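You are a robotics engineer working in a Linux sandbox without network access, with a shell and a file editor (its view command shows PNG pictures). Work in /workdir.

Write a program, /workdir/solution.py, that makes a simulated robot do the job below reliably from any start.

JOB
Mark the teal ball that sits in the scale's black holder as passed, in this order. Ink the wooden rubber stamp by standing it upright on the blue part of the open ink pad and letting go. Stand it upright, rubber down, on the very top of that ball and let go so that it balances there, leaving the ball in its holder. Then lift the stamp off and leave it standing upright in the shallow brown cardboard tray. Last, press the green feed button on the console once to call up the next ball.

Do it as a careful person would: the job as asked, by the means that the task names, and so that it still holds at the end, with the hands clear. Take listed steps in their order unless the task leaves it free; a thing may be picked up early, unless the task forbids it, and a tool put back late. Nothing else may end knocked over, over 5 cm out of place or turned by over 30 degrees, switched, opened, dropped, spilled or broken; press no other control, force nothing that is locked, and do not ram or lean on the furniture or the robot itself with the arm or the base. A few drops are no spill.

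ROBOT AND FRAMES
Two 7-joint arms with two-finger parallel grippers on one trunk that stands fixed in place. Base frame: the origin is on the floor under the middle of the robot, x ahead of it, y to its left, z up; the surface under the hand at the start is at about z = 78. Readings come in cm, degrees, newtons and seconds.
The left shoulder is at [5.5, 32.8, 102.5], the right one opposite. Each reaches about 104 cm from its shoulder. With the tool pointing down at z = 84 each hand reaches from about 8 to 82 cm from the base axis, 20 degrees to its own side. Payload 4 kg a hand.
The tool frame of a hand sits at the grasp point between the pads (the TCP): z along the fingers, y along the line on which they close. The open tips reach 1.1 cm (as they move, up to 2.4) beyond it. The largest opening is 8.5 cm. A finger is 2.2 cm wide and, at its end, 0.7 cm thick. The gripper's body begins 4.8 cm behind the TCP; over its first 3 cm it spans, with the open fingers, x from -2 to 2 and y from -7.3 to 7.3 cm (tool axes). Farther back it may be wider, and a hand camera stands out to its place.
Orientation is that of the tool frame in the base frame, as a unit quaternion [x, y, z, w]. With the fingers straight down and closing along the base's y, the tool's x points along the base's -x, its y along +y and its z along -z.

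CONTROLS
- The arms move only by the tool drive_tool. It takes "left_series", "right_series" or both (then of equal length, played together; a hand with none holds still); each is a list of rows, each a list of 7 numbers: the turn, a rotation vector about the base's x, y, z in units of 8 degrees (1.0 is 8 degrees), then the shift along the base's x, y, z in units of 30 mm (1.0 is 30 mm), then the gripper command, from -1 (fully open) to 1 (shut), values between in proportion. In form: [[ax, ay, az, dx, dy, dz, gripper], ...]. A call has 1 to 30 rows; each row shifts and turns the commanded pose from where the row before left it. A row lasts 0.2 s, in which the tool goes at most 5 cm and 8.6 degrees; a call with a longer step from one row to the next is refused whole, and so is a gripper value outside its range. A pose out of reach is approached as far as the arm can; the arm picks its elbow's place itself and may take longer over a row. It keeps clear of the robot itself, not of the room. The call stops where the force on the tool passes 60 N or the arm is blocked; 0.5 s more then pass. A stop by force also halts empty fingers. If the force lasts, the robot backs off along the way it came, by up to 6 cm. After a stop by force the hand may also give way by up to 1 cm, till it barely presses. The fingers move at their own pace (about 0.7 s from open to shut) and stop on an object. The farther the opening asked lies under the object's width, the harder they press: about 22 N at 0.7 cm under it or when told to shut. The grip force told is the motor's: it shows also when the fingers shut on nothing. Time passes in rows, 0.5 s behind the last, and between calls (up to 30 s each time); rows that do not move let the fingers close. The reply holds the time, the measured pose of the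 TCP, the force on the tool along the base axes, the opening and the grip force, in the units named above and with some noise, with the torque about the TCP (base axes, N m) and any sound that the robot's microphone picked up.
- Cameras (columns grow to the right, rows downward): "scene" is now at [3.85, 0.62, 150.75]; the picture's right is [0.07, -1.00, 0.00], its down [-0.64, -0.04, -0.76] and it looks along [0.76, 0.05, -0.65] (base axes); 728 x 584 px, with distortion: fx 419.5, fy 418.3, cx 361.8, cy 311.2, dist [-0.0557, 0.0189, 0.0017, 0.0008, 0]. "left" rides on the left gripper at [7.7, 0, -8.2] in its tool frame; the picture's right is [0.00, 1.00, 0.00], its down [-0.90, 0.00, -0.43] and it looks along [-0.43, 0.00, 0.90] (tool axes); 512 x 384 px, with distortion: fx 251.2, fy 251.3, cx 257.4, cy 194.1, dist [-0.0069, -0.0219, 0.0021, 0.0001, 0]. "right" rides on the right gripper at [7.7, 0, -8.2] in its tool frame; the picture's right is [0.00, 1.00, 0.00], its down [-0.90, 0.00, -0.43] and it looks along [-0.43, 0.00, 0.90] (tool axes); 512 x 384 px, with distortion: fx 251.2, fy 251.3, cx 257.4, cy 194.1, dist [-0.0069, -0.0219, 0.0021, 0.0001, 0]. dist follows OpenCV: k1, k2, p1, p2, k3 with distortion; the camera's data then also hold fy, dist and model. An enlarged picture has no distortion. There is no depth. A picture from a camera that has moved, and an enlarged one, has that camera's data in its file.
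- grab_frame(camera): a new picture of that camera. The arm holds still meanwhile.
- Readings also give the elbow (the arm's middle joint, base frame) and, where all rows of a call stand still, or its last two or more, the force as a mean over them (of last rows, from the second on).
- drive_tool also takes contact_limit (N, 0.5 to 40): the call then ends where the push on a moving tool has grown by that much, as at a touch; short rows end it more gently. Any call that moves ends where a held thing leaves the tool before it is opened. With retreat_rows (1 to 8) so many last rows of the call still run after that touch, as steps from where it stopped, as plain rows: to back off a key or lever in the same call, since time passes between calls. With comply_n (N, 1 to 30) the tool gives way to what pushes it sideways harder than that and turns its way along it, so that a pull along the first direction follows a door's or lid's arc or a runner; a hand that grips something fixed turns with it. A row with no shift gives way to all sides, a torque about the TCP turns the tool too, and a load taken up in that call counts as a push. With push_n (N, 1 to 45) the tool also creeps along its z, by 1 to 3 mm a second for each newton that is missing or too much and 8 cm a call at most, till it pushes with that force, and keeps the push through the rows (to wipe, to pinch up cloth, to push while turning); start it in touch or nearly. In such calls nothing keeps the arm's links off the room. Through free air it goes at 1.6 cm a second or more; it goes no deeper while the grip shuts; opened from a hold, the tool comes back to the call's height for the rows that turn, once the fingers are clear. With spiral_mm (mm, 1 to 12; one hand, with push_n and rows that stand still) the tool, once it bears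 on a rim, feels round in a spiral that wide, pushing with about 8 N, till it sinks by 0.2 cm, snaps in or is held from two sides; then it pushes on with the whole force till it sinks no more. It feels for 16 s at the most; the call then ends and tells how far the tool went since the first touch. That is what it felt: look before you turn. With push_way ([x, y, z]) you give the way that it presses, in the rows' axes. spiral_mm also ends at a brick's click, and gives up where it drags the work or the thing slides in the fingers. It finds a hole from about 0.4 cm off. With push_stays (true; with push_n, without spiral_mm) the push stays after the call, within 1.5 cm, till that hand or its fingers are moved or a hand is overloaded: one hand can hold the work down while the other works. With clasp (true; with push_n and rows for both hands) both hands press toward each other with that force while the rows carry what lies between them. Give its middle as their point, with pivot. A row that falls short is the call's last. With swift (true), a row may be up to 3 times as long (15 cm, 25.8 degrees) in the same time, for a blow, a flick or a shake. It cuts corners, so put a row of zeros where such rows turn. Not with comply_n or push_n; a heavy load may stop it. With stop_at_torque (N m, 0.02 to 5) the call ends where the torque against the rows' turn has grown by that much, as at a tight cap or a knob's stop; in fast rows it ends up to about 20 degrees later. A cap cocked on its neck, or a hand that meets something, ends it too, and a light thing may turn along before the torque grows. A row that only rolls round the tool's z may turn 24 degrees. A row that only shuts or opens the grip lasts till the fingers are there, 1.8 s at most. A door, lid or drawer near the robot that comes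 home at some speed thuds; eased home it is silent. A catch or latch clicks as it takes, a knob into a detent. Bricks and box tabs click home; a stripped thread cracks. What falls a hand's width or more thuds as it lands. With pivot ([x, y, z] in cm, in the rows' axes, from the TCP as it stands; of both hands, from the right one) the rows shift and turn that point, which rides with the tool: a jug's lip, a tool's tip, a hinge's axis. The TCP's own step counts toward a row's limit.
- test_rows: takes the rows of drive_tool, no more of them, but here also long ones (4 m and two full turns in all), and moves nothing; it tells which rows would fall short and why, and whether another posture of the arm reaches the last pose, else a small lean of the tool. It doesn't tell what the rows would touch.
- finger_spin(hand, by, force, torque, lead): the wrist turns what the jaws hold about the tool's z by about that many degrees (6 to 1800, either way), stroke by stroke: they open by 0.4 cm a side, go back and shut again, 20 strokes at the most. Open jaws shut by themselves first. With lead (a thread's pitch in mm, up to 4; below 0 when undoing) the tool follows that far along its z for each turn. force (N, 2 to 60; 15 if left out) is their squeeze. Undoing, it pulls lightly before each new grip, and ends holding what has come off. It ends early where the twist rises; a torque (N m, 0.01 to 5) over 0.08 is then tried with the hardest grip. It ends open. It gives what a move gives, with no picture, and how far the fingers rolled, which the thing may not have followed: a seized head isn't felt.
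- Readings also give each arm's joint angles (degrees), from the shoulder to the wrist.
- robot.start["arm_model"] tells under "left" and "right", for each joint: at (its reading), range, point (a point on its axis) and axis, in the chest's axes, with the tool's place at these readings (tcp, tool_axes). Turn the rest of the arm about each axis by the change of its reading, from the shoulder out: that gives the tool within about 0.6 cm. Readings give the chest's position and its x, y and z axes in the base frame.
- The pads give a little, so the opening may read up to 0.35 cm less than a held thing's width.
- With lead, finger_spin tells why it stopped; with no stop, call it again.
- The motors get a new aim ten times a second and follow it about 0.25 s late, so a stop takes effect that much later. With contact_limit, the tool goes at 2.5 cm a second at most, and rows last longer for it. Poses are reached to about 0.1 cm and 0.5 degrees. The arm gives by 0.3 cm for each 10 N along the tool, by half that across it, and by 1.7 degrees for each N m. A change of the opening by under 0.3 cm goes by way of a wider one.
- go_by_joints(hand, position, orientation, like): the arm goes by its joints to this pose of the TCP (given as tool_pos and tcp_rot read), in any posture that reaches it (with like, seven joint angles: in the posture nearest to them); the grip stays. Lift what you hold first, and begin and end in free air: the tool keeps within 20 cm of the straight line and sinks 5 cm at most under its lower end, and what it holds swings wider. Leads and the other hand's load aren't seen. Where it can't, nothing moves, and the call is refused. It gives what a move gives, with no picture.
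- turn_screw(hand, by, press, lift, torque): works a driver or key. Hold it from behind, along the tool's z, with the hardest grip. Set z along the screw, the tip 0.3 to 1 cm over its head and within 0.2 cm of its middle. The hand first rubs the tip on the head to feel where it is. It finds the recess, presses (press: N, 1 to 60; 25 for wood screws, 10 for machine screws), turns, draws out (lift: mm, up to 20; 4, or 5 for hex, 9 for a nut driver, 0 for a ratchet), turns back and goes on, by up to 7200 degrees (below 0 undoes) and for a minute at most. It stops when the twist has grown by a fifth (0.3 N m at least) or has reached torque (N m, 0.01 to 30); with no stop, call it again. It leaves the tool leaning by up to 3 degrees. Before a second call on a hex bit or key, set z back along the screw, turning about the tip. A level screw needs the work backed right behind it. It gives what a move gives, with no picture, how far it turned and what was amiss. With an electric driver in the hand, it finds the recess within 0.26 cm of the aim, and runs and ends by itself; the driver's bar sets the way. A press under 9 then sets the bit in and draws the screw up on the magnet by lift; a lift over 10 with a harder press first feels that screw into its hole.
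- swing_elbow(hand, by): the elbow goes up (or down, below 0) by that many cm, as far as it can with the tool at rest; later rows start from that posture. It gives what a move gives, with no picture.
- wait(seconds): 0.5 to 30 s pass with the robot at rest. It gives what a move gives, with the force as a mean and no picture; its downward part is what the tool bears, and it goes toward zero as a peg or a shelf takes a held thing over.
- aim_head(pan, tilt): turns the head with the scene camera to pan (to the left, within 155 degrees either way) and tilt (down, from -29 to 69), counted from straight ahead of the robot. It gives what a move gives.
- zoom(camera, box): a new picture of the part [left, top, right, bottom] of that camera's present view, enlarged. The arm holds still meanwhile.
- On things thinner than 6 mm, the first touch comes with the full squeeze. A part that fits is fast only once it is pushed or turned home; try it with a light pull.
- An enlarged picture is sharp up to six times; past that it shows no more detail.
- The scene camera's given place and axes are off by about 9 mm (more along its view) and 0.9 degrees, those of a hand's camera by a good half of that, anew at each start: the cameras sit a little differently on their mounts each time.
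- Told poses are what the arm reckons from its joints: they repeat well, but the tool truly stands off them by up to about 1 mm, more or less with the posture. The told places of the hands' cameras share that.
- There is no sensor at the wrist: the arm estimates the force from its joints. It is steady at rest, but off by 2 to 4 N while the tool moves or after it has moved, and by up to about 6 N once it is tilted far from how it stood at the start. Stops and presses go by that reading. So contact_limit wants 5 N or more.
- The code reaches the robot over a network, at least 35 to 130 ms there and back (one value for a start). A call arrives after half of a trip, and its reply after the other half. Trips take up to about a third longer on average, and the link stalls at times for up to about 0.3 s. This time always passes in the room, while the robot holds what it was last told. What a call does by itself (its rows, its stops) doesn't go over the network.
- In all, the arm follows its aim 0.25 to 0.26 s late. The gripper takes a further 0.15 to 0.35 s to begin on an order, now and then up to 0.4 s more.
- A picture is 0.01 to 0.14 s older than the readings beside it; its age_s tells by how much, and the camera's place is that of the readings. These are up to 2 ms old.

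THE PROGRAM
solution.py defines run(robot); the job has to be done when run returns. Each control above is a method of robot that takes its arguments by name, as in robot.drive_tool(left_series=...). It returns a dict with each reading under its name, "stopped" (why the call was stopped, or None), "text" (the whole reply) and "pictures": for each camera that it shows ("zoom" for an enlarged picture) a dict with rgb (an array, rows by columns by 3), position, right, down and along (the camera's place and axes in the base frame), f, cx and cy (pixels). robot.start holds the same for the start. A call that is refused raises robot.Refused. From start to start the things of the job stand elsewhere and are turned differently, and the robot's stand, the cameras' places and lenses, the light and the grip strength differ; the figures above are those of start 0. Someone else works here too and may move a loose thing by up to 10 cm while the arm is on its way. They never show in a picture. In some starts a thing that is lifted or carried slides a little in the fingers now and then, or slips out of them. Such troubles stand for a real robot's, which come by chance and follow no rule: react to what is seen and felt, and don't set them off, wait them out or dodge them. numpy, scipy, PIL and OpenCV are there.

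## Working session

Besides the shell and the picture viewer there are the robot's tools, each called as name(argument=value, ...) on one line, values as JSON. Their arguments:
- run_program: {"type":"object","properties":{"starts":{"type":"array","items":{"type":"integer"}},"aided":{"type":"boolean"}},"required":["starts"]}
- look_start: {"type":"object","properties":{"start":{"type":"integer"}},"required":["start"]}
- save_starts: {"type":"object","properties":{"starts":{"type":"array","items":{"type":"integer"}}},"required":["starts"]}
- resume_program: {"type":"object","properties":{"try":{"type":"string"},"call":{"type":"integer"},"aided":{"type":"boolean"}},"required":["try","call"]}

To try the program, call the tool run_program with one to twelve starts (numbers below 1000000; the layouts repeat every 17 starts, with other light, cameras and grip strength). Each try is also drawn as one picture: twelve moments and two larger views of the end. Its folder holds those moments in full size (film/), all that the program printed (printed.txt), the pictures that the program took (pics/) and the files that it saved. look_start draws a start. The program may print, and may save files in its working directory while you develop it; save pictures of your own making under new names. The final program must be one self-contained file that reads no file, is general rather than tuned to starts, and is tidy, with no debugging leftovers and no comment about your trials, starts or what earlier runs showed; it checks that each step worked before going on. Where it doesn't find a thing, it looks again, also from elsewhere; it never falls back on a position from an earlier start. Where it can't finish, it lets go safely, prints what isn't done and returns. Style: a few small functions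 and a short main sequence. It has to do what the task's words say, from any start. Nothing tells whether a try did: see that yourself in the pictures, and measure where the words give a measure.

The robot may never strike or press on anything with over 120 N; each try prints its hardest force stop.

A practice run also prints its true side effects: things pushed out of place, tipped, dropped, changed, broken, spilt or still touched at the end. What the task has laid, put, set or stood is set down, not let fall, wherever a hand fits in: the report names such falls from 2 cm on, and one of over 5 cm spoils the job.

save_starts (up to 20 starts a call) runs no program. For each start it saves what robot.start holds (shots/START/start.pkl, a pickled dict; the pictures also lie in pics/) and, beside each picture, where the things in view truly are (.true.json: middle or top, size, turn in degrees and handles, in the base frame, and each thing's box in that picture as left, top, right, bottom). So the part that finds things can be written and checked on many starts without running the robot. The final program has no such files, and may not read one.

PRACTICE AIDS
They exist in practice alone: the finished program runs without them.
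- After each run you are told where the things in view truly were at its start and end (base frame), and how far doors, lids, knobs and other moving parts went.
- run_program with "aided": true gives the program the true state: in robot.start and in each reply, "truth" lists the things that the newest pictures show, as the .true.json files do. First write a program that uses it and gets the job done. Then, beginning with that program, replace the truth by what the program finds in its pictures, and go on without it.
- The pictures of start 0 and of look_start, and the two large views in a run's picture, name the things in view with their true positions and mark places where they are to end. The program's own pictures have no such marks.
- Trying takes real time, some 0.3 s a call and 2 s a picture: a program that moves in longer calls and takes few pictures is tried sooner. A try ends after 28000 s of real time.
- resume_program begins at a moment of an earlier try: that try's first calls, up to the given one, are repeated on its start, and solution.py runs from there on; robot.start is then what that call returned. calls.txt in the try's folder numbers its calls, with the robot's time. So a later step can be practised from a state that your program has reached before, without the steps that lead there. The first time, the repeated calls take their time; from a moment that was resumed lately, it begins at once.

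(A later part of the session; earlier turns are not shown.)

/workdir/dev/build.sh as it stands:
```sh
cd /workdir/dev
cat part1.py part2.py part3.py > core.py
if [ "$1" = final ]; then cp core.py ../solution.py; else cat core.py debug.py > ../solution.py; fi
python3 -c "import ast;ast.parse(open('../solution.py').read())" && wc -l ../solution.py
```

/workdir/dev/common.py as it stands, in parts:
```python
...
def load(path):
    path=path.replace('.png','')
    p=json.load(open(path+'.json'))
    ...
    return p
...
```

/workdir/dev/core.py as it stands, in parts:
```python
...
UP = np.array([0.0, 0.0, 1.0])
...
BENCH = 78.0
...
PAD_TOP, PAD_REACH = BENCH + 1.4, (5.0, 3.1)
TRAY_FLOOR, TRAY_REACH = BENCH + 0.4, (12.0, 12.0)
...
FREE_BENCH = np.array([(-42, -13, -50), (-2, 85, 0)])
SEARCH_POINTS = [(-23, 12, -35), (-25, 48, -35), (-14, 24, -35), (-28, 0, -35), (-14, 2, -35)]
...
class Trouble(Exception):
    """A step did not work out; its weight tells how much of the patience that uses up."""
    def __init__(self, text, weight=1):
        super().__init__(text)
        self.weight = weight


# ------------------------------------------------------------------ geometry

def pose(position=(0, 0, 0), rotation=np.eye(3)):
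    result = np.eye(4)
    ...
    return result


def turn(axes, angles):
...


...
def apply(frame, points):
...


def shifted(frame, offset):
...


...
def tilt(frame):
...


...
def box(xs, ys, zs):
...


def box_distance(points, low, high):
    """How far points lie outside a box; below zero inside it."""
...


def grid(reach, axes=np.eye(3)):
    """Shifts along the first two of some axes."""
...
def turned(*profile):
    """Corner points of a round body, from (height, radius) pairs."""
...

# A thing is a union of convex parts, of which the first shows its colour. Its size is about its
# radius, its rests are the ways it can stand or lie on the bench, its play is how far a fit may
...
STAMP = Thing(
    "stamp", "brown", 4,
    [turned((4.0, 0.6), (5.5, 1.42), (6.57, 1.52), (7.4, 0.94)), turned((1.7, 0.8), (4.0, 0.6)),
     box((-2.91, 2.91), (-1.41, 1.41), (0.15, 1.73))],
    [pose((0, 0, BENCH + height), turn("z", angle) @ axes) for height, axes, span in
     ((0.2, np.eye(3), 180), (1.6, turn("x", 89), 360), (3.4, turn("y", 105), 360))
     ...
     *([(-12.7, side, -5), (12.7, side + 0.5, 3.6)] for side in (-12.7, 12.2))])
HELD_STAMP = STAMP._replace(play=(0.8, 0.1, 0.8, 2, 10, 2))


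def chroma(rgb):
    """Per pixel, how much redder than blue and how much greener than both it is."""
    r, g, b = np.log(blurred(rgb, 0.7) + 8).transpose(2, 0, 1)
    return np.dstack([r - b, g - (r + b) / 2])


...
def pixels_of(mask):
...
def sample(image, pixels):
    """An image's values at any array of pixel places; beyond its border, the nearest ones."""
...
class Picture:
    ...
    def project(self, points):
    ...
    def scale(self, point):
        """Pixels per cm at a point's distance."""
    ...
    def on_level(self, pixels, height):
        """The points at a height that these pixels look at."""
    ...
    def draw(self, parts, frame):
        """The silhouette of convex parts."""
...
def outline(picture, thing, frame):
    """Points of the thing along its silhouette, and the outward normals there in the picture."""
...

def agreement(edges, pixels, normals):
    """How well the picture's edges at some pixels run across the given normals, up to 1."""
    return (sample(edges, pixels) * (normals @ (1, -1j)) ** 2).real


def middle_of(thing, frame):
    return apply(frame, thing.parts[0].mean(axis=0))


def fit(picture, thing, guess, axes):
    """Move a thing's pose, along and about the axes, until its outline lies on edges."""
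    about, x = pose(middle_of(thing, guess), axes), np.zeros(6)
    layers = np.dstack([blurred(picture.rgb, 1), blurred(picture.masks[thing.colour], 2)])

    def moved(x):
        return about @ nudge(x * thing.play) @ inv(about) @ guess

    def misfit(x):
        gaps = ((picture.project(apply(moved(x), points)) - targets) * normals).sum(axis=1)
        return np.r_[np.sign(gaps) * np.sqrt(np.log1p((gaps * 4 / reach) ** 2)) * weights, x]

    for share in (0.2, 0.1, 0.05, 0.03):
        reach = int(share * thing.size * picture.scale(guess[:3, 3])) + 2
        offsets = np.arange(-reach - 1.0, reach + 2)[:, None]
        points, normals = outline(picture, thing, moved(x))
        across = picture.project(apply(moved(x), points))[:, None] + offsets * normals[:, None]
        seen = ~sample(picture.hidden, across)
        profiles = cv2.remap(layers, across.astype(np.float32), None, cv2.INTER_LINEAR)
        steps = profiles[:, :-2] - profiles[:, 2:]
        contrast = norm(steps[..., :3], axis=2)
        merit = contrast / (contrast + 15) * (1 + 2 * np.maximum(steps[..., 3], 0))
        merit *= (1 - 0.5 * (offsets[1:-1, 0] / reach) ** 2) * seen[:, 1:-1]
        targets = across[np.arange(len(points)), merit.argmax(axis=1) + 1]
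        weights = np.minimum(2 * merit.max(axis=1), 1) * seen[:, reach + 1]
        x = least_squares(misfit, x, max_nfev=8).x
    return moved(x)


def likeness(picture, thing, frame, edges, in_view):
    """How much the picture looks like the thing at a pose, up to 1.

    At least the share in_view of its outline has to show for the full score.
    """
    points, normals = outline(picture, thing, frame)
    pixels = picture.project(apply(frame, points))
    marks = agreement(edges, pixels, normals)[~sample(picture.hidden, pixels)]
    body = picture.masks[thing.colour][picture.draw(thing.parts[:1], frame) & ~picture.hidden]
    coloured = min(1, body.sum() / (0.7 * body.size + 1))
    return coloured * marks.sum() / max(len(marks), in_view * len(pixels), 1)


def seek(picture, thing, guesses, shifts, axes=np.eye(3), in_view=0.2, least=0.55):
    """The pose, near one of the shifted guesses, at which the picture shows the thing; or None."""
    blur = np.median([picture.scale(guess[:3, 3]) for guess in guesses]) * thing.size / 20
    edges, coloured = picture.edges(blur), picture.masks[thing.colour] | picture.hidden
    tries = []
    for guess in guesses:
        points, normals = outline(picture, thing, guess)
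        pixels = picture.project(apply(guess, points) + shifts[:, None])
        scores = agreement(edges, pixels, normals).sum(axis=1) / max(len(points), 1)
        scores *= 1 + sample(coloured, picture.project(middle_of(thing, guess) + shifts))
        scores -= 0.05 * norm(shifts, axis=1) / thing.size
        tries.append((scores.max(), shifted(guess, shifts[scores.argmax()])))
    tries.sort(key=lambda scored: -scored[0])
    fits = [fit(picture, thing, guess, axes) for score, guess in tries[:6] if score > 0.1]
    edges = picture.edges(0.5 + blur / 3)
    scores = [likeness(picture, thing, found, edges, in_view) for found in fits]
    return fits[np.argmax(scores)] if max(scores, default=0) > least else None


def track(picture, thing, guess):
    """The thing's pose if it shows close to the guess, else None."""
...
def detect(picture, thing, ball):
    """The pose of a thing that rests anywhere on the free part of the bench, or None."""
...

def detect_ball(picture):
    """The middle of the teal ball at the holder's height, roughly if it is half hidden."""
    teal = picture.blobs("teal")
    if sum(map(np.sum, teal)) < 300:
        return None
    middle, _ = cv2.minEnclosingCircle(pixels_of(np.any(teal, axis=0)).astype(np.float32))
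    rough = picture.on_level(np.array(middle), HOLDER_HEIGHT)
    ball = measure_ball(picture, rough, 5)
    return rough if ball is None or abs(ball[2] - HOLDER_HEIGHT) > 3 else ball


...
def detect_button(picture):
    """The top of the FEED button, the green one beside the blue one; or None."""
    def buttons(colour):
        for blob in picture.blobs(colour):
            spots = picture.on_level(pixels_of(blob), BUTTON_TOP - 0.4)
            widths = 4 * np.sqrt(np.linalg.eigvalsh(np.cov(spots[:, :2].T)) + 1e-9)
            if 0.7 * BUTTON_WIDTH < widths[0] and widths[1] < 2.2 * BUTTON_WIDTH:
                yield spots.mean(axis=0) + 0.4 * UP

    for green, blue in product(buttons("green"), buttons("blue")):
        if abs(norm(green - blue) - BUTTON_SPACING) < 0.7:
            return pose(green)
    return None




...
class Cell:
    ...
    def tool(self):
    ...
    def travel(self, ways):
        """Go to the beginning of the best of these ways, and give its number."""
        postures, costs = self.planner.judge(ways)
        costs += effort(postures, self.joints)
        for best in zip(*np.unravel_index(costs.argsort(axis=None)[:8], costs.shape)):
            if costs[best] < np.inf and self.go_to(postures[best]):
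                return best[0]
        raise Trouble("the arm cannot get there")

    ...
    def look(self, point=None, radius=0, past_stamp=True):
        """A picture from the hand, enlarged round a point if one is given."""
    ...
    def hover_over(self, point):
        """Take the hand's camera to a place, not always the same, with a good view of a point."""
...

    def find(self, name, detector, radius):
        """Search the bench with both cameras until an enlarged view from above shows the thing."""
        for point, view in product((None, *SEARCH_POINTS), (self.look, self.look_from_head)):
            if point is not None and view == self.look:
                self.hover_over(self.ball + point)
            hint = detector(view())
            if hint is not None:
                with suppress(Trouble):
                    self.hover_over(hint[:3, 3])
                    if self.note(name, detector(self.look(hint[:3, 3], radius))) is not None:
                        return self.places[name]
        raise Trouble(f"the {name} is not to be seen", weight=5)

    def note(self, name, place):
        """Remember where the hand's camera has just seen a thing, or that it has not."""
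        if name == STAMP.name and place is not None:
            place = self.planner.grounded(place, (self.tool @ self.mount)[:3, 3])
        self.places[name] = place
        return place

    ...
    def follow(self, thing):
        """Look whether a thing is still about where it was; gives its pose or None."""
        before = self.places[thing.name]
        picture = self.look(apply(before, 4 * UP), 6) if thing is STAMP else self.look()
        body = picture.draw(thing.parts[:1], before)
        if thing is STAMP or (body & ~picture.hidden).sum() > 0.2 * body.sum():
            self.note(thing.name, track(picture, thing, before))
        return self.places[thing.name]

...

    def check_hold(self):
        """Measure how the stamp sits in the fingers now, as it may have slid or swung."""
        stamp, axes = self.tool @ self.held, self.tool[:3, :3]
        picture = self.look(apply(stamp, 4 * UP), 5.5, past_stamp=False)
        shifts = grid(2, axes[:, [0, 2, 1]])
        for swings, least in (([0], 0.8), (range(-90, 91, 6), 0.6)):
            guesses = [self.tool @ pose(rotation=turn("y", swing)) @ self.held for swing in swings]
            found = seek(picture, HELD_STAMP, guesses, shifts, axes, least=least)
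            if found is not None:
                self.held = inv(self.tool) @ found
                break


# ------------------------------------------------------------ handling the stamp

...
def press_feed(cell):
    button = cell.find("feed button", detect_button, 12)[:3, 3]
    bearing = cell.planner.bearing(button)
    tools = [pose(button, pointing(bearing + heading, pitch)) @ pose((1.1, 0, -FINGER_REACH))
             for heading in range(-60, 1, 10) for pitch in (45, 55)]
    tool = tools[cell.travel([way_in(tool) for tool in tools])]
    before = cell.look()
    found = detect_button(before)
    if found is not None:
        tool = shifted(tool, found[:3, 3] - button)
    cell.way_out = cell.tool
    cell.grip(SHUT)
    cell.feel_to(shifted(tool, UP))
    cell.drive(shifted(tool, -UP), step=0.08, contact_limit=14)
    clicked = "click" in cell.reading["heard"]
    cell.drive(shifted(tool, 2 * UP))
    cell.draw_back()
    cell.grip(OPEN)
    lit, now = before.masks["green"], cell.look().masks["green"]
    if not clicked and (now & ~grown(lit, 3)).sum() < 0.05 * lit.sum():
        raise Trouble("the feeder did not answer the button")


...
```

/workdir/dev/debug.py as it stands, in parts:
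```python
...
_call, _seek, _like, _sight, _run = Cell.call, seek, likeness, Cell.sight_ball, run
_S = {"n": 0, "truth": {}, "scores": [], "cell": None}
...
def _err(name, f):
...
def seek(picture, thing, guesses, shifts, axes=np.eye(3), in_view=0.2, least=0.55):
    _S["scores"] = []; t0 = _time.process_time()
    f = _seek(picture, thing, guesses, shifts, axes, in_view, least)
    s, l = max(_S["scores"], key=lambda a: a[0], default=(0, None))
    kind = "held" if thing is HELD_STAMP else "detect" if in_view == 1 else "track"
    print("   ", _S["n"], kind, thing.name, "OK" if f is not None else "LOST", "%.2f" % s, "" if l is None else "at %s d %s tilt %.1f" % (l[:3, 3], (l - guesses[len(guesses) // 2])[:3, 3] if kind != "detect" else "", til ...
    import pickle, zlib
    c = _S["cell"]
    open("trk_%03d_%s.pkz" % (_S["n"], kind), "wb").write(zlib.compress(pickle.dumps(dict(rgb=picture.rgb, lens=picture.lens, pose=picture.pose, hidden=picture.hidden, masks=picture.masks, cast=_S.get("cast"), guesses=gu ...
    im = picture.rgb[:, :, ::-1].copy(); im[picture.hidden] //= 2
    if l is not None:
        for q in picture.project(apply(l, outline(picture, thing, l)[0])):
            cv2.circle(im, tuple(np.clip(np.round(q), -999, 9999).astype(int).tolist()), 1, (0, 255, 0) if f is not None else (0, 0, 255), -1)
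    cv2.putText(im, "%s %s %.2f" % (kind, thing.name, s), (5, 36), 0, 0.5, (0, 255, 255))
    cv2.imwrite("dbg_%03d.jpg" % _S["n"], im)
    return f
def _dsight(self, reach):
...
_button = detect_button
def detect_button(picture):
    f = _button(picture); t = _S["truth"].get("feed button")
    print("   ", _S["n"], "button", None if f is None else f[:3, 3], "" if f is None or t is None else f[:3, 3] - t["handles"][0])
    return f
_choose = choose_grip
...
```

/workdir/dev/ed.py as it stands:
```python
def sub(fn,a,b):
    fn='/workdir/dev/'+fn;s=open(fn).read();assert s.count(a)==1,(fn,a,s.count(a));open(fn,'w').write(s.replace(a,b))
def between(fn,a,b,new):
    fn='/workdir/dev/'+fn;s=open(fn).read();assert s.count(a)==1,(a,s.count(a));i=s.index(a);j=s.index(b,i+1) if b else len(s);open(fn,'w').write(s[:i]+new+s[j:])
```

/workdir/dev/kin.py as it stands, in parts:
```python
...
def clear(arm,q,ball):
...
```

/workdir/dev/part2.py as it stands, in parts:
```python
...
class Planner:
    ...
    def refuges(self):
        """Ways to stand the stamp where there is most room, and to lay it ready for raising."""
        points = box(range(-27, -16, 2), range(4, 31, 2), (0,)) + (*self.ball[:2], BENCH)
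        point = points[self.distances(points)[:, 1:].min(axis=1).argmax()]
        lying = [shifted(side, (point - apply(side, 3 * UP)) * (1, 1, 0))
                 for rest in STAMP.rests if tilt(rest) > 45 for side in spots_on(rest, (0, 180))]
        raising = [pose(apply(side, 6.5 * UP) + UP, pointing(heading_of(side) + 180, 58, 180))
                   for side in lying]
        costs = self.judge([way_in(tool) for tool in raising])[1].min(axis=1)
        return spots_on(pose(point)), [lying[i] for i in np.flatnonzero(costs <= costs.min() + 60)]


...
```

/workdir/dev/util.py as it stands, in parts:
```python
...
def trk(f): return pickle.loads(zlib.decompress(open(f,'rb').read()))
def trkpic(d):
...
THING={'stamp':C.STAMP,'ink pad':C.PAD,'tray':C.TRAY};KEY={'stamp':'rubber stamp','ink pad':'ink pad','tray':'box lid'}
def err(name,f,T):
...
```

View /workdir/dev/a.png

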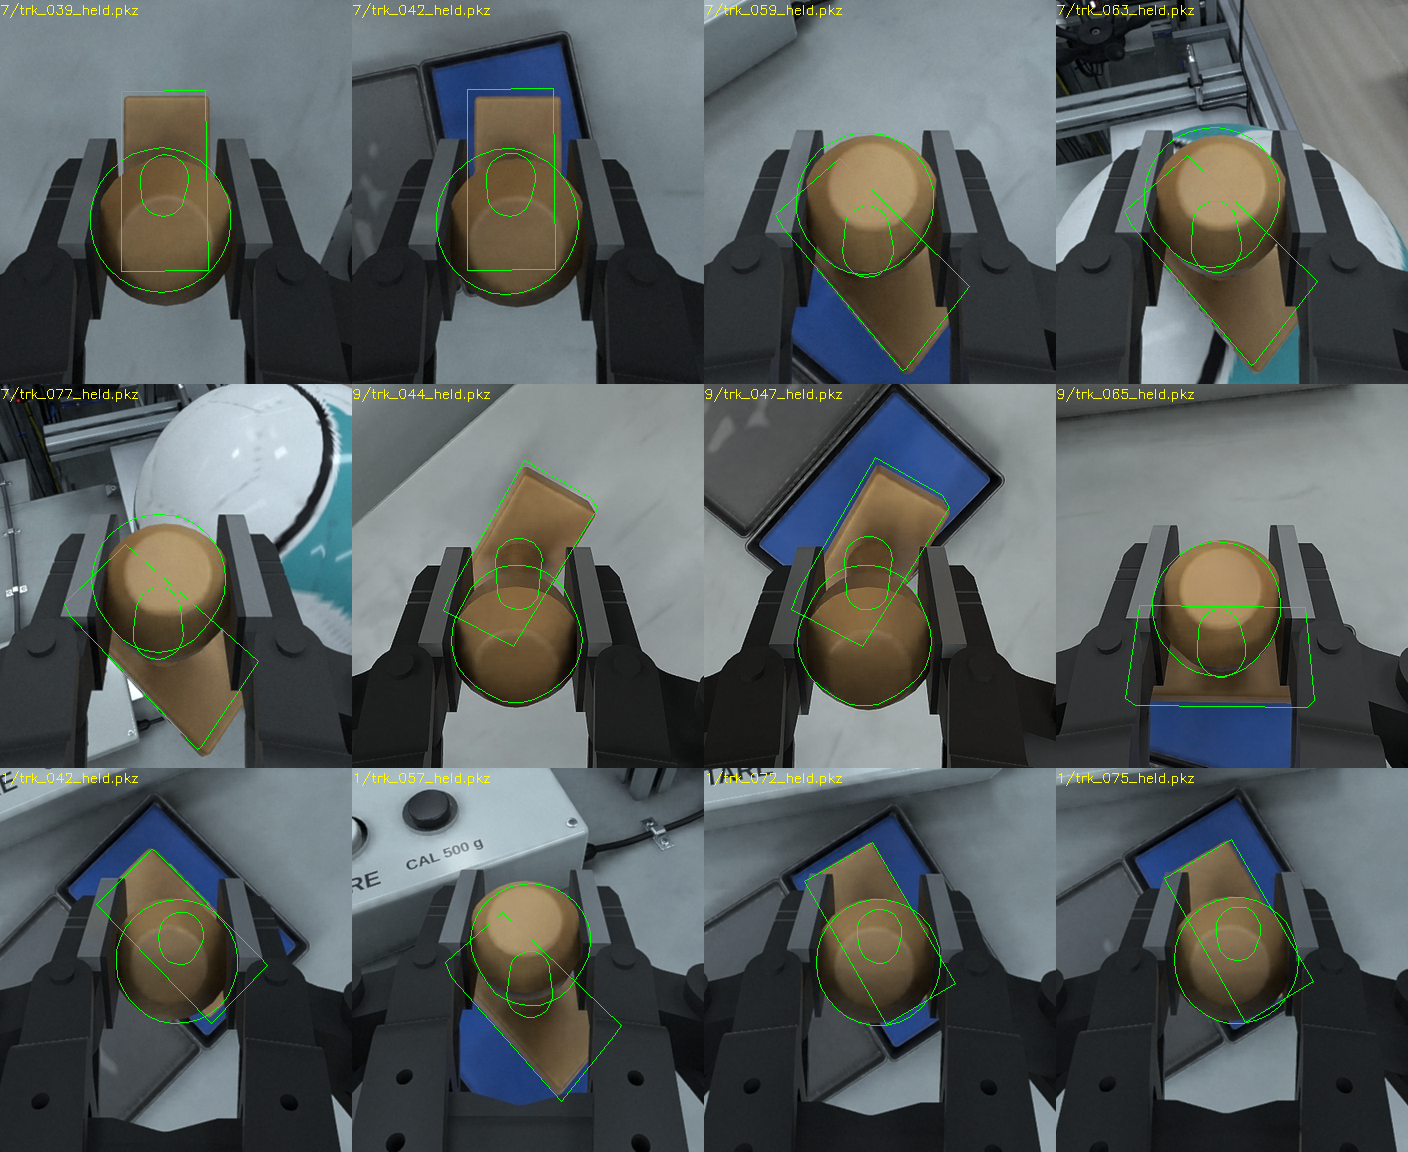

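```bash
cd /workdir/dev; python3 - <<'EOF'
import sys; sys.path.insert(0,'/workdir/dev')
from ed import *
between('part3.py','    def check_hold','# ------------------------------------------------------------ handling','''    def check_hold(self):
        """Measure how the stamp has slid across the line of sight, or swung about its knob."""
        stamp, axes = self.tool @ self.held, self.tool[:3, :3] @ turn("y", -43)
        picture = self.look(apply(stamp, 4 * UP), 5.5, past_stamp=False)
        knob, slides = pose(middle_of(STAMP, stamp), axes), grid(2, axes * (1, 0.1, 0))
        for swings, least in (([0], 0.8), (range(-90, 91, 6), 0.6)):
            guesses = [knob @ pose(rotation=turn("y", s)) @ inv(knob) @ stamp for s in swings]
            found = seek(picture, HELD_STAMP, guesses, slides, axes, least=least)
            if found is not None:
                self.held = inv(self.tool) @ found
                break


''')
sub('part1.py','play=(0.8, 0.1, 0.8, 2, 10, 2)','play=(0.8, 0.1, 0.1, 2, 10, 2)')
sub('part1.py','''        points, normals = outline(picture, thing, moved(x))
''','''        points, normals = outline(picture, thing, moved(x))
        if not len(points):
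            break
''')
EOF
sh build.sh; cat > t_held2.py <<'EOF'
from util import *
from core import *
fs=[f for f in sorted(sum([glob.glob(f'/workdir/runs/{a}/trk_*held*') for a in sys.argv[1:]],[]))]
E=[]
for f in fs:
    d=trk(f);p=trkpic(d);G=d['guesses'];stamp=G[len(G)//2];axes=d['tool'][:3,:3]@turn('y',-43)
    knob, slides = pose(middle_of(STAMP, stamp), axes), grid(2, axes * (1, 0.1, 0))
    for swings, least in (([0], 0.8), (range(-90, 91, 6), 0.6)):
        guesses = [knob @ pose(rotation=turn("y", s)) @ inv(knob) @ stamp for s in swings]
        found = seek(p, HELD_STAMP, guesses, slides, axes, least=least)
        if found is not None:break
    e0,e=err('stamp',stamp,d['truth']),err('stamp',found,d['truth']);E.append(np.r_[e0,e])
    if not norm(e[:2])<.35 or abs(e[4])>5 or least<.7:print(f[14:],least,'before',e0,'after',e,d['truth']['rubber stamp']['tilt'])
E=np.array(E);print(len(E),np.sqrt(np.nanmean(E**2,axis=0)))
EOF
python3 t_held2.py '013*' '011*' '012*' '010*' | cut -c1-170
```

```text
1151 ../solution.py
012_start1/trk_052_held.pkz 0.6 before [-0.01  0.09 -0.1  -2.22 -0.45] after [nan nan nan nan nan] 7
012_start1/trk_080_held.pkz 0.8 before [-0.12  0.26 -0.17 -0.86 -2.63] after [-0.06  0.47 -0.19  5.72 -6.59] 8
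012_start1/trk_118_held.pkz 0.6 before [-0.11  0.05 -0.05 -0.04  0.67] after [-0.1   0.65  0.01 -1.98  1.84] 6
012_start15/trk_057_held.pkz 0.6 before [-0.29  0.02 -0.94  2.14 -2.72] after [-0.63 -0.06 -0.63 -0.33  0.19] 3
012_start15/trk_144_held.pkz 0.6 before [ 3.5  -0.21  4.1   9.11  7.64] after [nan nan nan nan nan] 81
012_start15/trk_192_held.pkz 0.8 before [-0.19  0.14 -0.74  2.45 -3.73] after [-0.42  0.32 -0.45 -0.36 -1.52] 4
012_start15/trk_220_held.pkz 0.8 before [-0.24  0.08 -0.91  1.88 -3.79] after [-0.57  0.25 -0.56  0.29 -1.21] 4
012_start15/trk_244_held.pkz 0.8 before [-0.25  0.15 -0.47  1.04 -2.6 ] after [-0.41  0.22 -0.27 -0.73 -2.14] 3
012_start15/trk_274_held.pkz 0.8 before [-0.28  0.1  -0.91  2.84 -3.78] after [-0.54  0.2  -0.61  0.78 -0.97] 4
012_start15/trk_314_held.pkz 0.6 before [  0.18  -0.19   0.6   -0.11 -15.5 ] after [  0.09  -0.23   0.28   0.72 -10.87] 122
012_start15/trk_455_held.pkz 0.8 before [-0.15  0.11 -0.74  0.95 -3.8 ] after [-0.36  0.24 -0.36 -0.49 -2.8 ] 4
012_start15/trk_475_held.pkz 0.8 before [-0.05  0.09 -0.84  3.94 -6.68] after [-0.48  0.36 -0.36  0.88 -3.34] 7
012_start15/trk_489_held.pkz 0.8 before [-0.17  0.06 -0.02  4.08  2.69] after [-0.27  0.14 -0.02  0.41  5.38] 0
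012_start15/trk_499_held.pkz 0.6 before [-0.15  0.14 -0.56  2.86 -4.69] after [-0.34  0.31 -0.3   0.41 -3.51] 5
012_start15/trk_533_held.pkz 0.6 before [-0.13  0.15 -0.51  1.92 -5.73] after [-0.25  0.32 -0.26 -0.47 -4.25] 6
012_start15/trk_549_held.pkz 0.6 before [-0.07  0.13  3.51 -3.74  3.19] after [ 0.38 -0.98  2.54 -1.   13.03] 1
012_start3/trk_251_held.pkz 0.6 before [-0.19  0.05 -0.09  1.99 -2.13] after [-0.11  0.2  -0.12  1.12 -3.16] 11
013_start21/trk_042_held.pkz 0.6 before [ 0.16  0.03  0.   -0.25 -0.91] after [ 0.75 -0.23  0.1  -0.02 17.65] 1
013_start21/trk_109_held.pkz 0.8 before [ 0.33 -0.02 -0.49  0.44 -3.01] after [ 0.33 -0.15 -0.45 -0.29  0.04] 4
013_start21/trk_114_held.pkz 0.6 before [ 0.17  0.02 -0.21  0.03 -1.9 ] after [ 0.2   0.13 -0.15 -0.42  0.45] 2
013_start22/trk_061_held.pkz 0.8 before [ 0.43 -0.16 -0.68  0.02 -3.91] after [ 0.41 -0.15 -0.68 -0.35 -3.94] 4
125 [0.34 0.11 0.58 1.74 2.41 0.19 0.17 0.32 1.01 3.08]
```

```bash
cd /workdir/dev; python3 - <<'EOF'
import sys; sys.path.insert(0,'/workdir/dev')
from ed import *
between('part1.py','# A thing is a union','def chroma','''def resting(parts, attitudes, headings):
    """Poses in which a body touches the bench, from pairs of tilt and roll."""
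    turns = [turn("ZYZ", (heading, *attitude)) for attitude in attitudes for heading in headings]
    return [pose((BENCH + 0.2 - (np.vstack(parts) @ axes[2]).min()) * UP, axes) for axes in turns]


# A thing is a union of convex parts, of which the first shows its colour. Its size is about its
# radius, its rests are the ways it can stand or lie on the bench, its play is how far a fit may
# stray from a guess (three shifts, three turns), and its bulk are the boxes to keep clear of.
Thing = namedtuple("Thing", "name colour size parts rests play bulk")
STAMP_PARTS = [turned((4.0, 0.6), (5.5, 1.42), (6.57, 1.52), (7.4, 0.94)),
               turned((1.7, 0.8), (4.0, 0.6)), box((-2.91, 2.91), (-1.41, 1.41), (0.15, 1.73))]
STANDING = resting(STAMP_PARTS, [(0, 0)], range(0, 180, 15))
LYING = resting(STAMP_PARTS, [(89, 90), (105, 0)], range(0, 360, 15))
LEANING = resting(STAMP_PARTS, product(range(25, 170, 20), range(0, 180, 45)), range(0, 360, 20))
STAMP = Thing("stamp", "brown", 4, STAMP_PARTS, STANDING + LYING, (1, 1, 0.7, 6, 6, 20), [])
PAD = Thing(
    "ink pad", "blue", 5,
    [box((-5.15, 5.15), (-3.2, 3.2), (0,)), box((-5.45, 5.45), (3.8, 10.85), (-1.4, -0.8))],
    [pose((0, 0, PAD_TOP), turn("z", angle)) for angle in range(0, 360, 10)],
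    (2, 2, 0.03, 0.1, 0.1, 30),
    [[(-5.5, -3.6, -5), (5.5, 3.6, 0)], [(-5.5, 3.6, -5), (5.5, 10.9, -0.8)]])
TRAY = Thing(
    "tray", "brown", 12, [box((-12.7, 12.7), (-12.7, 12.7), (-0.4, 3.6))],
    [pose((0, 0, TRAY_FLOOR), turn("z", angle)) for angle in range(0, 90, 6)],
    (2, 2, 0.03, 0.1, 0.1, 30),
    [[(-12.7, -12.7, -5), (12.7, 12.7, 0)],
     *([(side, -12.7, -5), (side + 0.5, 12.7, 3.6)] for side in (-12.7, 12.2)),
     *([(-12.7, side, -5), (12.7, side + 0.5, 3.6)] for side in (-12.7, 12.2))])
HELD_STAMP = STAMP._replace(play=(0.8, 0.2, 0.1, 2, 10, 2))


''')
sub('part2.py','for rest in STAMP.rests if tilt(rest) > 45 for side','for rest in LYING for side')
EOF
sh build.sh; cat > t_like.py <<'EOF'
from util import *
from core import *
import core,time
def scores(picture, thing, frame, edges):
    points, normals = outline(picture, thing, frame)
    pixels = picture.project(apply(frame, points));vis=~sample(picture.hidden, pixels)
    marks = agreement(edges, pixels, normals)*vis
    w=1/(normals@normals.T>.97).sum(axis=1)
    body = picture.masks[thing.colour][picture.draw(thing.parts[:1], frame) & ~picture.hidden]
    coloured = min(1, body.sum() / (0.7 * body.size + 1))
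    return coloured*marks.mean(),coloured*(marks*w).sum()/w.sum()
LOG=[]
def like(picture, thing, frame, edges, in_view):
    s=scores(picture,thing,frame,edges);LOG.append((frame,*s));return s[0]
core.likeness=like
fs=sorted(sum([glob.glob(f'/workdir/runs/{a}/trk_*detect*') for a in sys.argv[2:]],[]))[int(sys.argv[1])::2]
out=[]
for f in fs:
    d=trk(f)
    if d['thing']!='stamp' or 'rubber stamp' not in d['truth']:continue
    p=trkpic(d);LOG.clear();detect(p,STAMP,d['ball'])
    kind='head' if d['rgb'].shape[1]>600 else 'zoom' if d['lens'][0,0]>270 else 'hand'
    c=np.array(d['truth']['rubber stamp']['centre'])
    for fr,a,b in LOG:
        e=norm(p.project(apply(fr,3.7*UP))-p.project(c))/p.scale(c)
        out.append((f[14:],kind,e,abs(tilt(fr)-d['truth']['rubber stamp']['tilt']),a,b))
pickle.dump(out,open(f'/tmp/like{sys.argv[1]}.pk','wb'))
EOF
(timeout 550 python3 t_like.py 0 '013*' '012*' '011*' & timeout 550 python3 t_like.py 1 '013*' '012*' '011*'; wait); cat > /tmp/p.py <<'EOF'
import pickle,numpy as np,cv2
o=pickle.load(open('/tmp/like0.pk','rb'))+pickle.load(open('/tmp/like1.pk','rb'))
im=np.full((420,1260,3),255,np.uint8)
for f,k,e,dt,a,b in o:
    x0=['head','hand','zoom'].index(k)*420
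    col=(0,160,0) if e<1 and dt<15 else (0,180,255) if e<4.5 else (0,0,255)
    cv2.circle(im,(x0+10+int(400*a),410-int(400*b)),2,col,-1)
for x0 in (0,420,840):
    for v in np.arange(0,1.01,.1):cv2.line(im,(x0+10+int(400*v),10),(x0+10+int(400*v),410),(220,)*3);cv2.line(im,(x0+10,410-int(400*v)),(x0+410,410-int(400*v)),(220,)*3)
cv2.imwrite('/workdir/dev/a.png',im)
EOF
python3 /tmp/p.py
```

```text
1155 ../solution.py
```

View /workdir/dev/a.png

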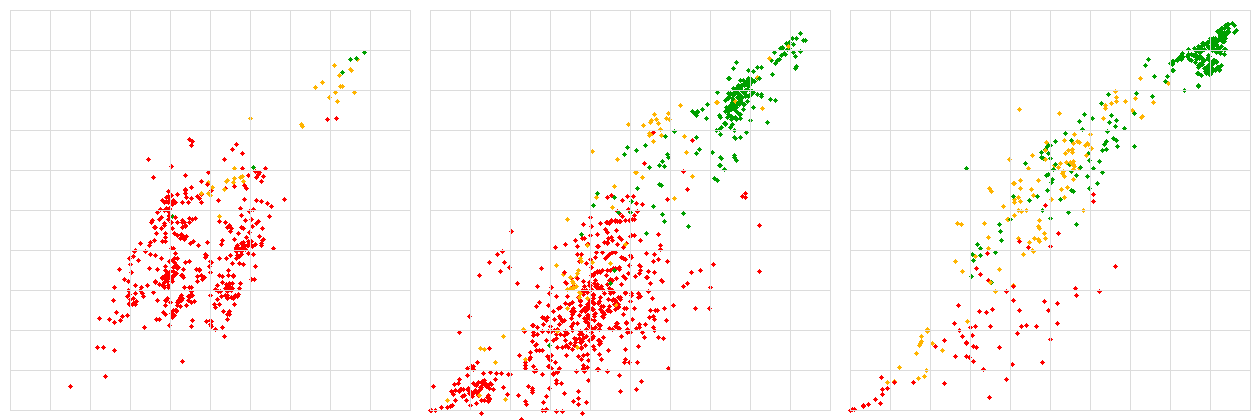

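```bash
cd /workdir/dev; python3 - <<'EOF'
import sys; sys.path.insert(0,'/workdir/dev')
from ed import *
between('part1.py','def agreement','def middle_of','''def agreement(edges, pixels, normals):
    """How well the edges run along an outline at each of its pixels, and how much each counts.

    A pixel counts less where many share its direction, for straight edges are everywhere.
    """
    marks = (sample(edges, pixels) * (normals @ (1, -1j)) ** 2).real
    weights = (normals @ normals.T > 0.97).sum(axis=1) ** -0.5
    return marks, weights / weights.sum()


''')
between('part1.py','    marks = agreement(edges, pixels, normals)[~','def detect_ball','''    marks, weights = agreement(edges, pixels, normals)
    weights *= ~sample(picture.hidden, pixels)
    body = picture.masks[thing.colour][picture.draw(thing.parts[:1], frame) & ~picture.hidden]
    return min(1, body.sum() / (0.7 * body.size + 1)) * marks @ weights / max(weights.sum(), in_view)


def seek(picture, thing, guesses, shifts, axes=np.eye(3), in_view=0.2):
    """The best match for the thing near one of the shifted guesses."""
    blur = np.median([picture.scale(guess[:3, 3]) for guess in guesses]) * thing.size / 20
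    edges, coloured = picture.edges(blur), picture.masks[thing.colour] | picture.hidden
    rough = []
    for guess in guesses:
        points, normals = outline(picture, thing, guess)
        pixels = picture.project(apply(guess, points) + shifts[:, None])
        scores = np.matmul(*agreement(edges, pixels, normals))
        scores *= 1 + sample(coloured, picture.project(middle_of(thing, guess) + shifts))
        scores -= 0.05 * norm(shifts, axis=1) / thing.size
        rough.append(Match(scores.max(), shifted(guess, shifts[scores.argmax()])))
    rough.sort(key=lambda match: -match.score)
    fits = [fit(picture, thing, guess, axes) for score, guess in rough[:8] if score > 0.1]
    edges = picture.edges(0.5 + blur / 3)
    return best_of(Match(likeness(picture, thing, found, edges, in_view), found) for found in fits)


def best_of(matches):
    return max(matches, key=lambda match: match.score, default=NO_MATCH)


def detect(picture, thing, ball):
    """The best match for a thing that rests anywhere on the free part of the bench."""
    spots = picture.on_level(pixels_of(picture.masks[thing.colour] & ~picture.hidden), BENCH + 1.5)
    spots, width = spots[box_distance(spots - ball, *FREE_BENCH) < 0], 1.5 * thing.size
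    cells, counts = np.unique((spots / width).round() * width, axis=0, return_counts=True)
    guesses = [shifted(rest, (cell - middle_of(thing, rest)) * (1, 1, 0))
               for cell, rest in product(cells[counts > 10], thing.rests)]
    match = seek(picture, thing, guesses, grid(width / 2), in_view=1) if guesses else NO_MATCH
    if thing is not STAMP or not 0.35 < match.score < 0.85:
        return match
    knob, middles = picture.project(middle_of(STAMP, match.place)), [middle_of(STAMP, rest) for rest in LEANING]
    guesses = [shifted(rest, picture.on_level(knob, middle[2]) - middle)
               for rest, middle in zip(LEANING, middles)]
    return best_of([match, seek(picture, STAMP, guesses, grid(2), in_view=1)])


''')
sub('part1.py','HELD_STAMP = STAMP._replace(play=(0.8, 0.2, 0.1, 2, 10, 2))\n','''HELD_STAMP = STAMP._replace(play=(0.8, 0.2, 0.1, 2, 10, 2))

# A pose found in a picture, and how much the picture looks like the thing there, up to 1.
Match = namedtuple("Match", "score place")
NO_MATCH = Match(0, None)
''')
sub('part1.py','"""The top of the FEED button, the green one beside the blue one; or None."""','"""A match for the top of the FEED button, the green one beside the blue one."""')
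sub('part1.py','''            return pose(green)
    return None''','''            return Match(1, pose(green))
    return NO_MATCH''')
sub('part1.py','''        self.weight = weight
''','''        self.weight = weight


class OutOfReach(Trouble):
    """The arm has no way to where it should go."""
''')
sub('part3.py','raise Trouble("the arm cannot get there")','raise OutOfReach("the arm cannot get there")')
between('part3.py','    def find(','    def note','''    def find(self, name, detector, radius):
        """Search the bench with both cameras until an enlarged view from above shows the thing."""
        for point, view in product((None, *SEARCH_POINTS), (self.look, self.look_from_head)):
            with suppress(OutOfReach):
                if point is not None and view == self.look:
                    self.hover_over(self.ball + point)
                score, place = detector(view())
                for hopeful in (0.45, 0.55):
                    if score > hopeful:
                        self.hover_over(place[:3, 3])
                        score, place = detector(self.look(place[:3, 3], radius))
                        if score > 0.72:
                            return self.note(name, place)
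        raise Trouble(f"the {name} is not to be seen", weight=5)

''')
sub('part3.py','''        self.places[name] = place
        return place''','''        self.places[name] = place
        return place''')
sub('part3.py','''            self.note(thing.name, track(picture, thing, before))
''','''            score, place = seek(picture, thing, [before], grid(thing.size / 2))
            self.note(thing.name, place if score > 0.55 else None)
''')
between('part3.py','        for swings, least in (([0]','# ------------------------------------------------------------ handling','''        swings = [knob @ pose(rotation=turn("y", s)) @ inv(knob) @ stamp for s in range(-90, 91, 6)]
        slid, swung = (seek(picture, HELD_STAMP, poses, slides, axes) for poses in ([stamp], swings))
        score, place = slid if slid.score > swung.score - 0.12 else swung
        if score > 0.6:
            self.held = inv(self.tool) @ place


''')
sub('part3.py','''    found = detect_button(before)
''','''    found = detect_button(before).place
''')
between('debug.py','def seek(','    import pickle, zlib','''def seek(picture, thing, guesses, shifts, axes=np.eye(3), in_view=0.2):
    t0 = _time.process_time()
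    m = _seek(picture, thing, guesses, shifts, axes, in_view)
    s, l = m; f = l if s > 0.55 else None; least = 0
    kind = "held" if thing is HELD_STAMP else "detect" if in_view == 1 else "track"
    if kind == "held" and len(guesses) > 1: kind = "swing"
    if len(guesses) == len(LEANING) and shifts.max() == 2: kind = "lean"
    print("   ", _S["n"], kind, thing.name, "%.2f" % s, "" if l is None else "at %s d %s tilt %.1f" % (l[:3, 3], (l - guesses[len(guesses) // 2])[:3, 3] if in_view < 1 else "", tilt(l)), _err(thing.name, l), "cpu %.1f" % (_time.process_time() - t0))
    if kind == "swing": return m
''')
between('debug.py','def likeness','def seek','')
sub('debug.py','''    cv2.imwrite("dbg_%03d.jpg" % _S["n"], im)
    return f''','''    cv2.imwrite("dbg_%03d%s.jpg" % (_S["n"], "L" * (kind == "lean")), im)
    return m''')
sub('debug.py','f = _button(picture); t','m = _button(picture); f = m.place; t')
sub('debug.py','''t["handles"][0])
    return f''','''t["handles"][0])
    return m''')
EOF
sh build.sh; cat > t_det2.py <<'EOF'
from util import *
from core import *
import core,time
fs=sorted(sum([glob.glob(f'/workdir/runs/{a}/trk_*detect*') for a in sys.argv[2:]],[]))[int(sys.argv[1])::2]
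out=[]
for f in fs:
    d=trk(f);th=THING[d['thing']];t=d['truth'].get(KEY[d['thing']])
    if t is None:continue
    p=trkpic(d);t0=time.time();s,fr=detect(p,th,d['ball'])
    kind='head' if d['rgb'].shape[1]>600 else 'zoom' if d['lens'][0,0]>270 else 'hand'
    out.append((f[14:],d['thing'],kind,s,err(d['thing'],fr,d['truth']),t.get('tilt'),time.time()-t0))
pickle.dump(out,open(f'/tmp/det{sys.argv[1]}.pk','wb'))
EOF
cat > t_det2p.py <<'EOF'
import pickle,numpy as np
np.set_printoptions(precision=1,suppress=True)
o=sorted(pickle.load(open('/tmp/det0.pk','rb'))+pickle.load(open('/tmp/det1.pk','rb')),key=lambda a:a[0])
for th in ('stamp','ink pad','tray'):
  for k in ('head','hand','zoom'):
    r=[a for a in o if a[1]==th and a[2]==k];tol={'head':5,'hand':3,'zoom':1.2}[k]
    g=np.array([np.linalg.norm(a[4][:3])<tol for a in r],bool);s=np.array([a[3] for a in r])
    if len(r):print(th,k,len(r),'true',g.sum(),(np.sort(s[g])[:6]*100).round(),'false',(np.sort(s[~g])[::-1][:10]*100).round(),'cpu %.1f'%np.mean([a[6] for a in r]))
for a in o:
    if a[2]=='zoom' and (a[3]<.8 or not np.linalg.norm(a[4][:3])<.8 or abs(a[4][4])>6):print(a[0],a[1],'%.2f'%a[3],a[4],a[5])
EOF
(timeout 570 python3 t_det2.py 0 '013*' '012*' '011*' & timeout 570 python3 t_det2.py 1 '013*' '012*' '011*'; wait); python3 t_det2p.py
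```

```text
1175 ../solution.py
stamp head 74 true 9 [66. 70. 72. 74. 81. 83.] false [80. 80. 79. 79. 79. 77. 76. 76. 76. 69.] cpu 3.8
stamp hand 169 true 98 [54. 59. 69. 73. 74. 75.] false [99. 98. 94. 93. 93. 90. 85. 84. 81. 80.] cpu 2.3
stamp zoom 114 true 101 [85. 85. 85. 85. 85. 85.] false [99. 99. 94. 93. 90. 89. 84. 84. 83. 80.] cpu 0.9
ink pad head 5 true 4 [50. 61. 86. 91.] false [9.] cpu 0.9
ink pad hand 14 true 9 [54. 84. 90. 92. 92. 93.] false [10.  8.  5.  5.  4.] cpu 0.5
ink pad zoom 12 true 12 [71. 85. 86. 86. 93. 93.] false [] cpu 0.6
tray head 12 true 12 [89. 91. 91. 93. 94. 94.] false [] cpu 0.5
tray hand 12 true 5 [ 7. 34. 35. 85. 94.] false [26. 21.  3.  2.  2.  2.  2.] cpu 0.3
tray zoom 10 true 10 [83. 83. 88. 89. 91. 91.] false [] cpu 0.4
011_start15/trk_066_detect.pkz stamp 0.84 [ 1.8  0.4  1.  29.2 36.3] 89
011_start6/trk_062_detect.pkz stamp 0.90 [ 2.   0.9  1.7 84.4 64.8] 100
011_start6/trk_066_detect.pkz stamp 0.89 [ 2.1  0.9  1.7 84.4 64.8] 100
011_start6/trk_070_detect.pkz stamp 0.94 [ 2.   0.9  1.6 84.5 64.9] 100
012_start1/trk_166_detect.pkz stamp 0.84 [15.5 20.5  1.8 82.8 58.6] 85
012_start1/trk_273_detect.pkz stamp 0.92 [ 0.3 -0.1 -0.8  0.3 -0.2] 89
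012_start1/trk_283_detect.pkz stamp 0.91 [ 0.3 -0.1 -0.7  0.1 -0.1] 89
012_start1/trk_288_detect.pkz stamp 0.91 [ 0.3 -0.1 -0.8  0.   0.2] 89
012_start1/trk_293_detect.pkz stamp 0.92 [ 0.3 -0.  -0.8  0.3 -0.6] 89
012_start15/trk_402_detect.pkz stamp 0.93 [ 0.2  0.1 -0.8 -1.   0.2] 89
012_start3/trk_030_detect.pkz ink pad 0.71 [0.1 0.1 0.  1.  0. ] None
012_start3/trk_163_detect.pkz stamp 0.75 [ 13.3   3.8 -27.1  50.3  82.3] 63
012_start3/trk_170_detect.pkz stamp 0.83 [  6.5  16.  -26.  -80.   93.3] 53
012_start3/trk_176_detect.pkz stamp 0.63 [  4.9  21.1 -25.4  46.   89.2] 54
012_start6/trk_034_detect.pkz stamp 0.76 [ -1.7  39.2   0.3 -84.  144.9] 0
013_start19/trk_080_detect.pkz stamp 0.80 [ 1.5 23.2  0.4 80.4  3.4] 142
013_start19/trk_088_detect.pkz stamp 0.99 [-0.3 -1.7  0.6 12.2 22.9] 142
013_start19/trk_107_detect.pkz stamp 0.99 [  0.5  -2.3   0.6 -89.6  23.2] 142
013_start19/trk_110_detect.pkz stamp 0.93 [ 0.5 -2.3  0.7 89.3 24.6] 142
013_start21/trk_064_detect.pkz stamp 0.96 [ 0.3 -0.1 -0.8 -0.7  0.5] 0
013_start22/trk_031_detect.pkz stamp 0.94 [ 0.1 -0.2 -0.8 -0.   0.5] 0
```

```bash
cd /workdir; ls; ls dev; wc -l dev/part*.py; cat dev/build.sh
```

```text
dev
pics
runs
shots
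solution.py
start0
a.png
aided1.py
b.png
build.sh
col.py
common.py
core.py
debug.py
ed.py
falls.py
kin.py
lab1.py
lg.sh
m0.png
m1.png
m2.png
meas.py
ml.png
mont.py
mr.png
old
p12.py
part1.py
part2.py
part3.py
pr.sh
summ.py
t_ball.py
t_box.py
t_box2.py
t_btn.py
t_cap.py
t_cast.py
t_chain.py
t_cov.py
t_cov2.py
t_det.py
t_det2.py
t_det2p.py
t_fp.py
t_held.py
t_held2.py
t_kin.py
t_like.py
t_mask.py
t_mk.py
t_model.py
t_pad.py
t_ref.py
t_route.py
t_scene.py
t_seek.py
t_show.py
t_teal.py
t_tri.py
t_trk.py
t_views.py
util.py
  473 dev/part1.py
  196 dev/part2.py
  428 dev/part3.py
 1097 total
cd /workdir/dev
cat part1.py part2.py part3.py > core.py
if [ "$1" = final ]; then cp core.py ../solution.py; else cat core.py debug.py > ../solution.py; fi
python3 -c "import ast;ast.parse(open('../solution.py').read())" && wc -l ../solution.py
```

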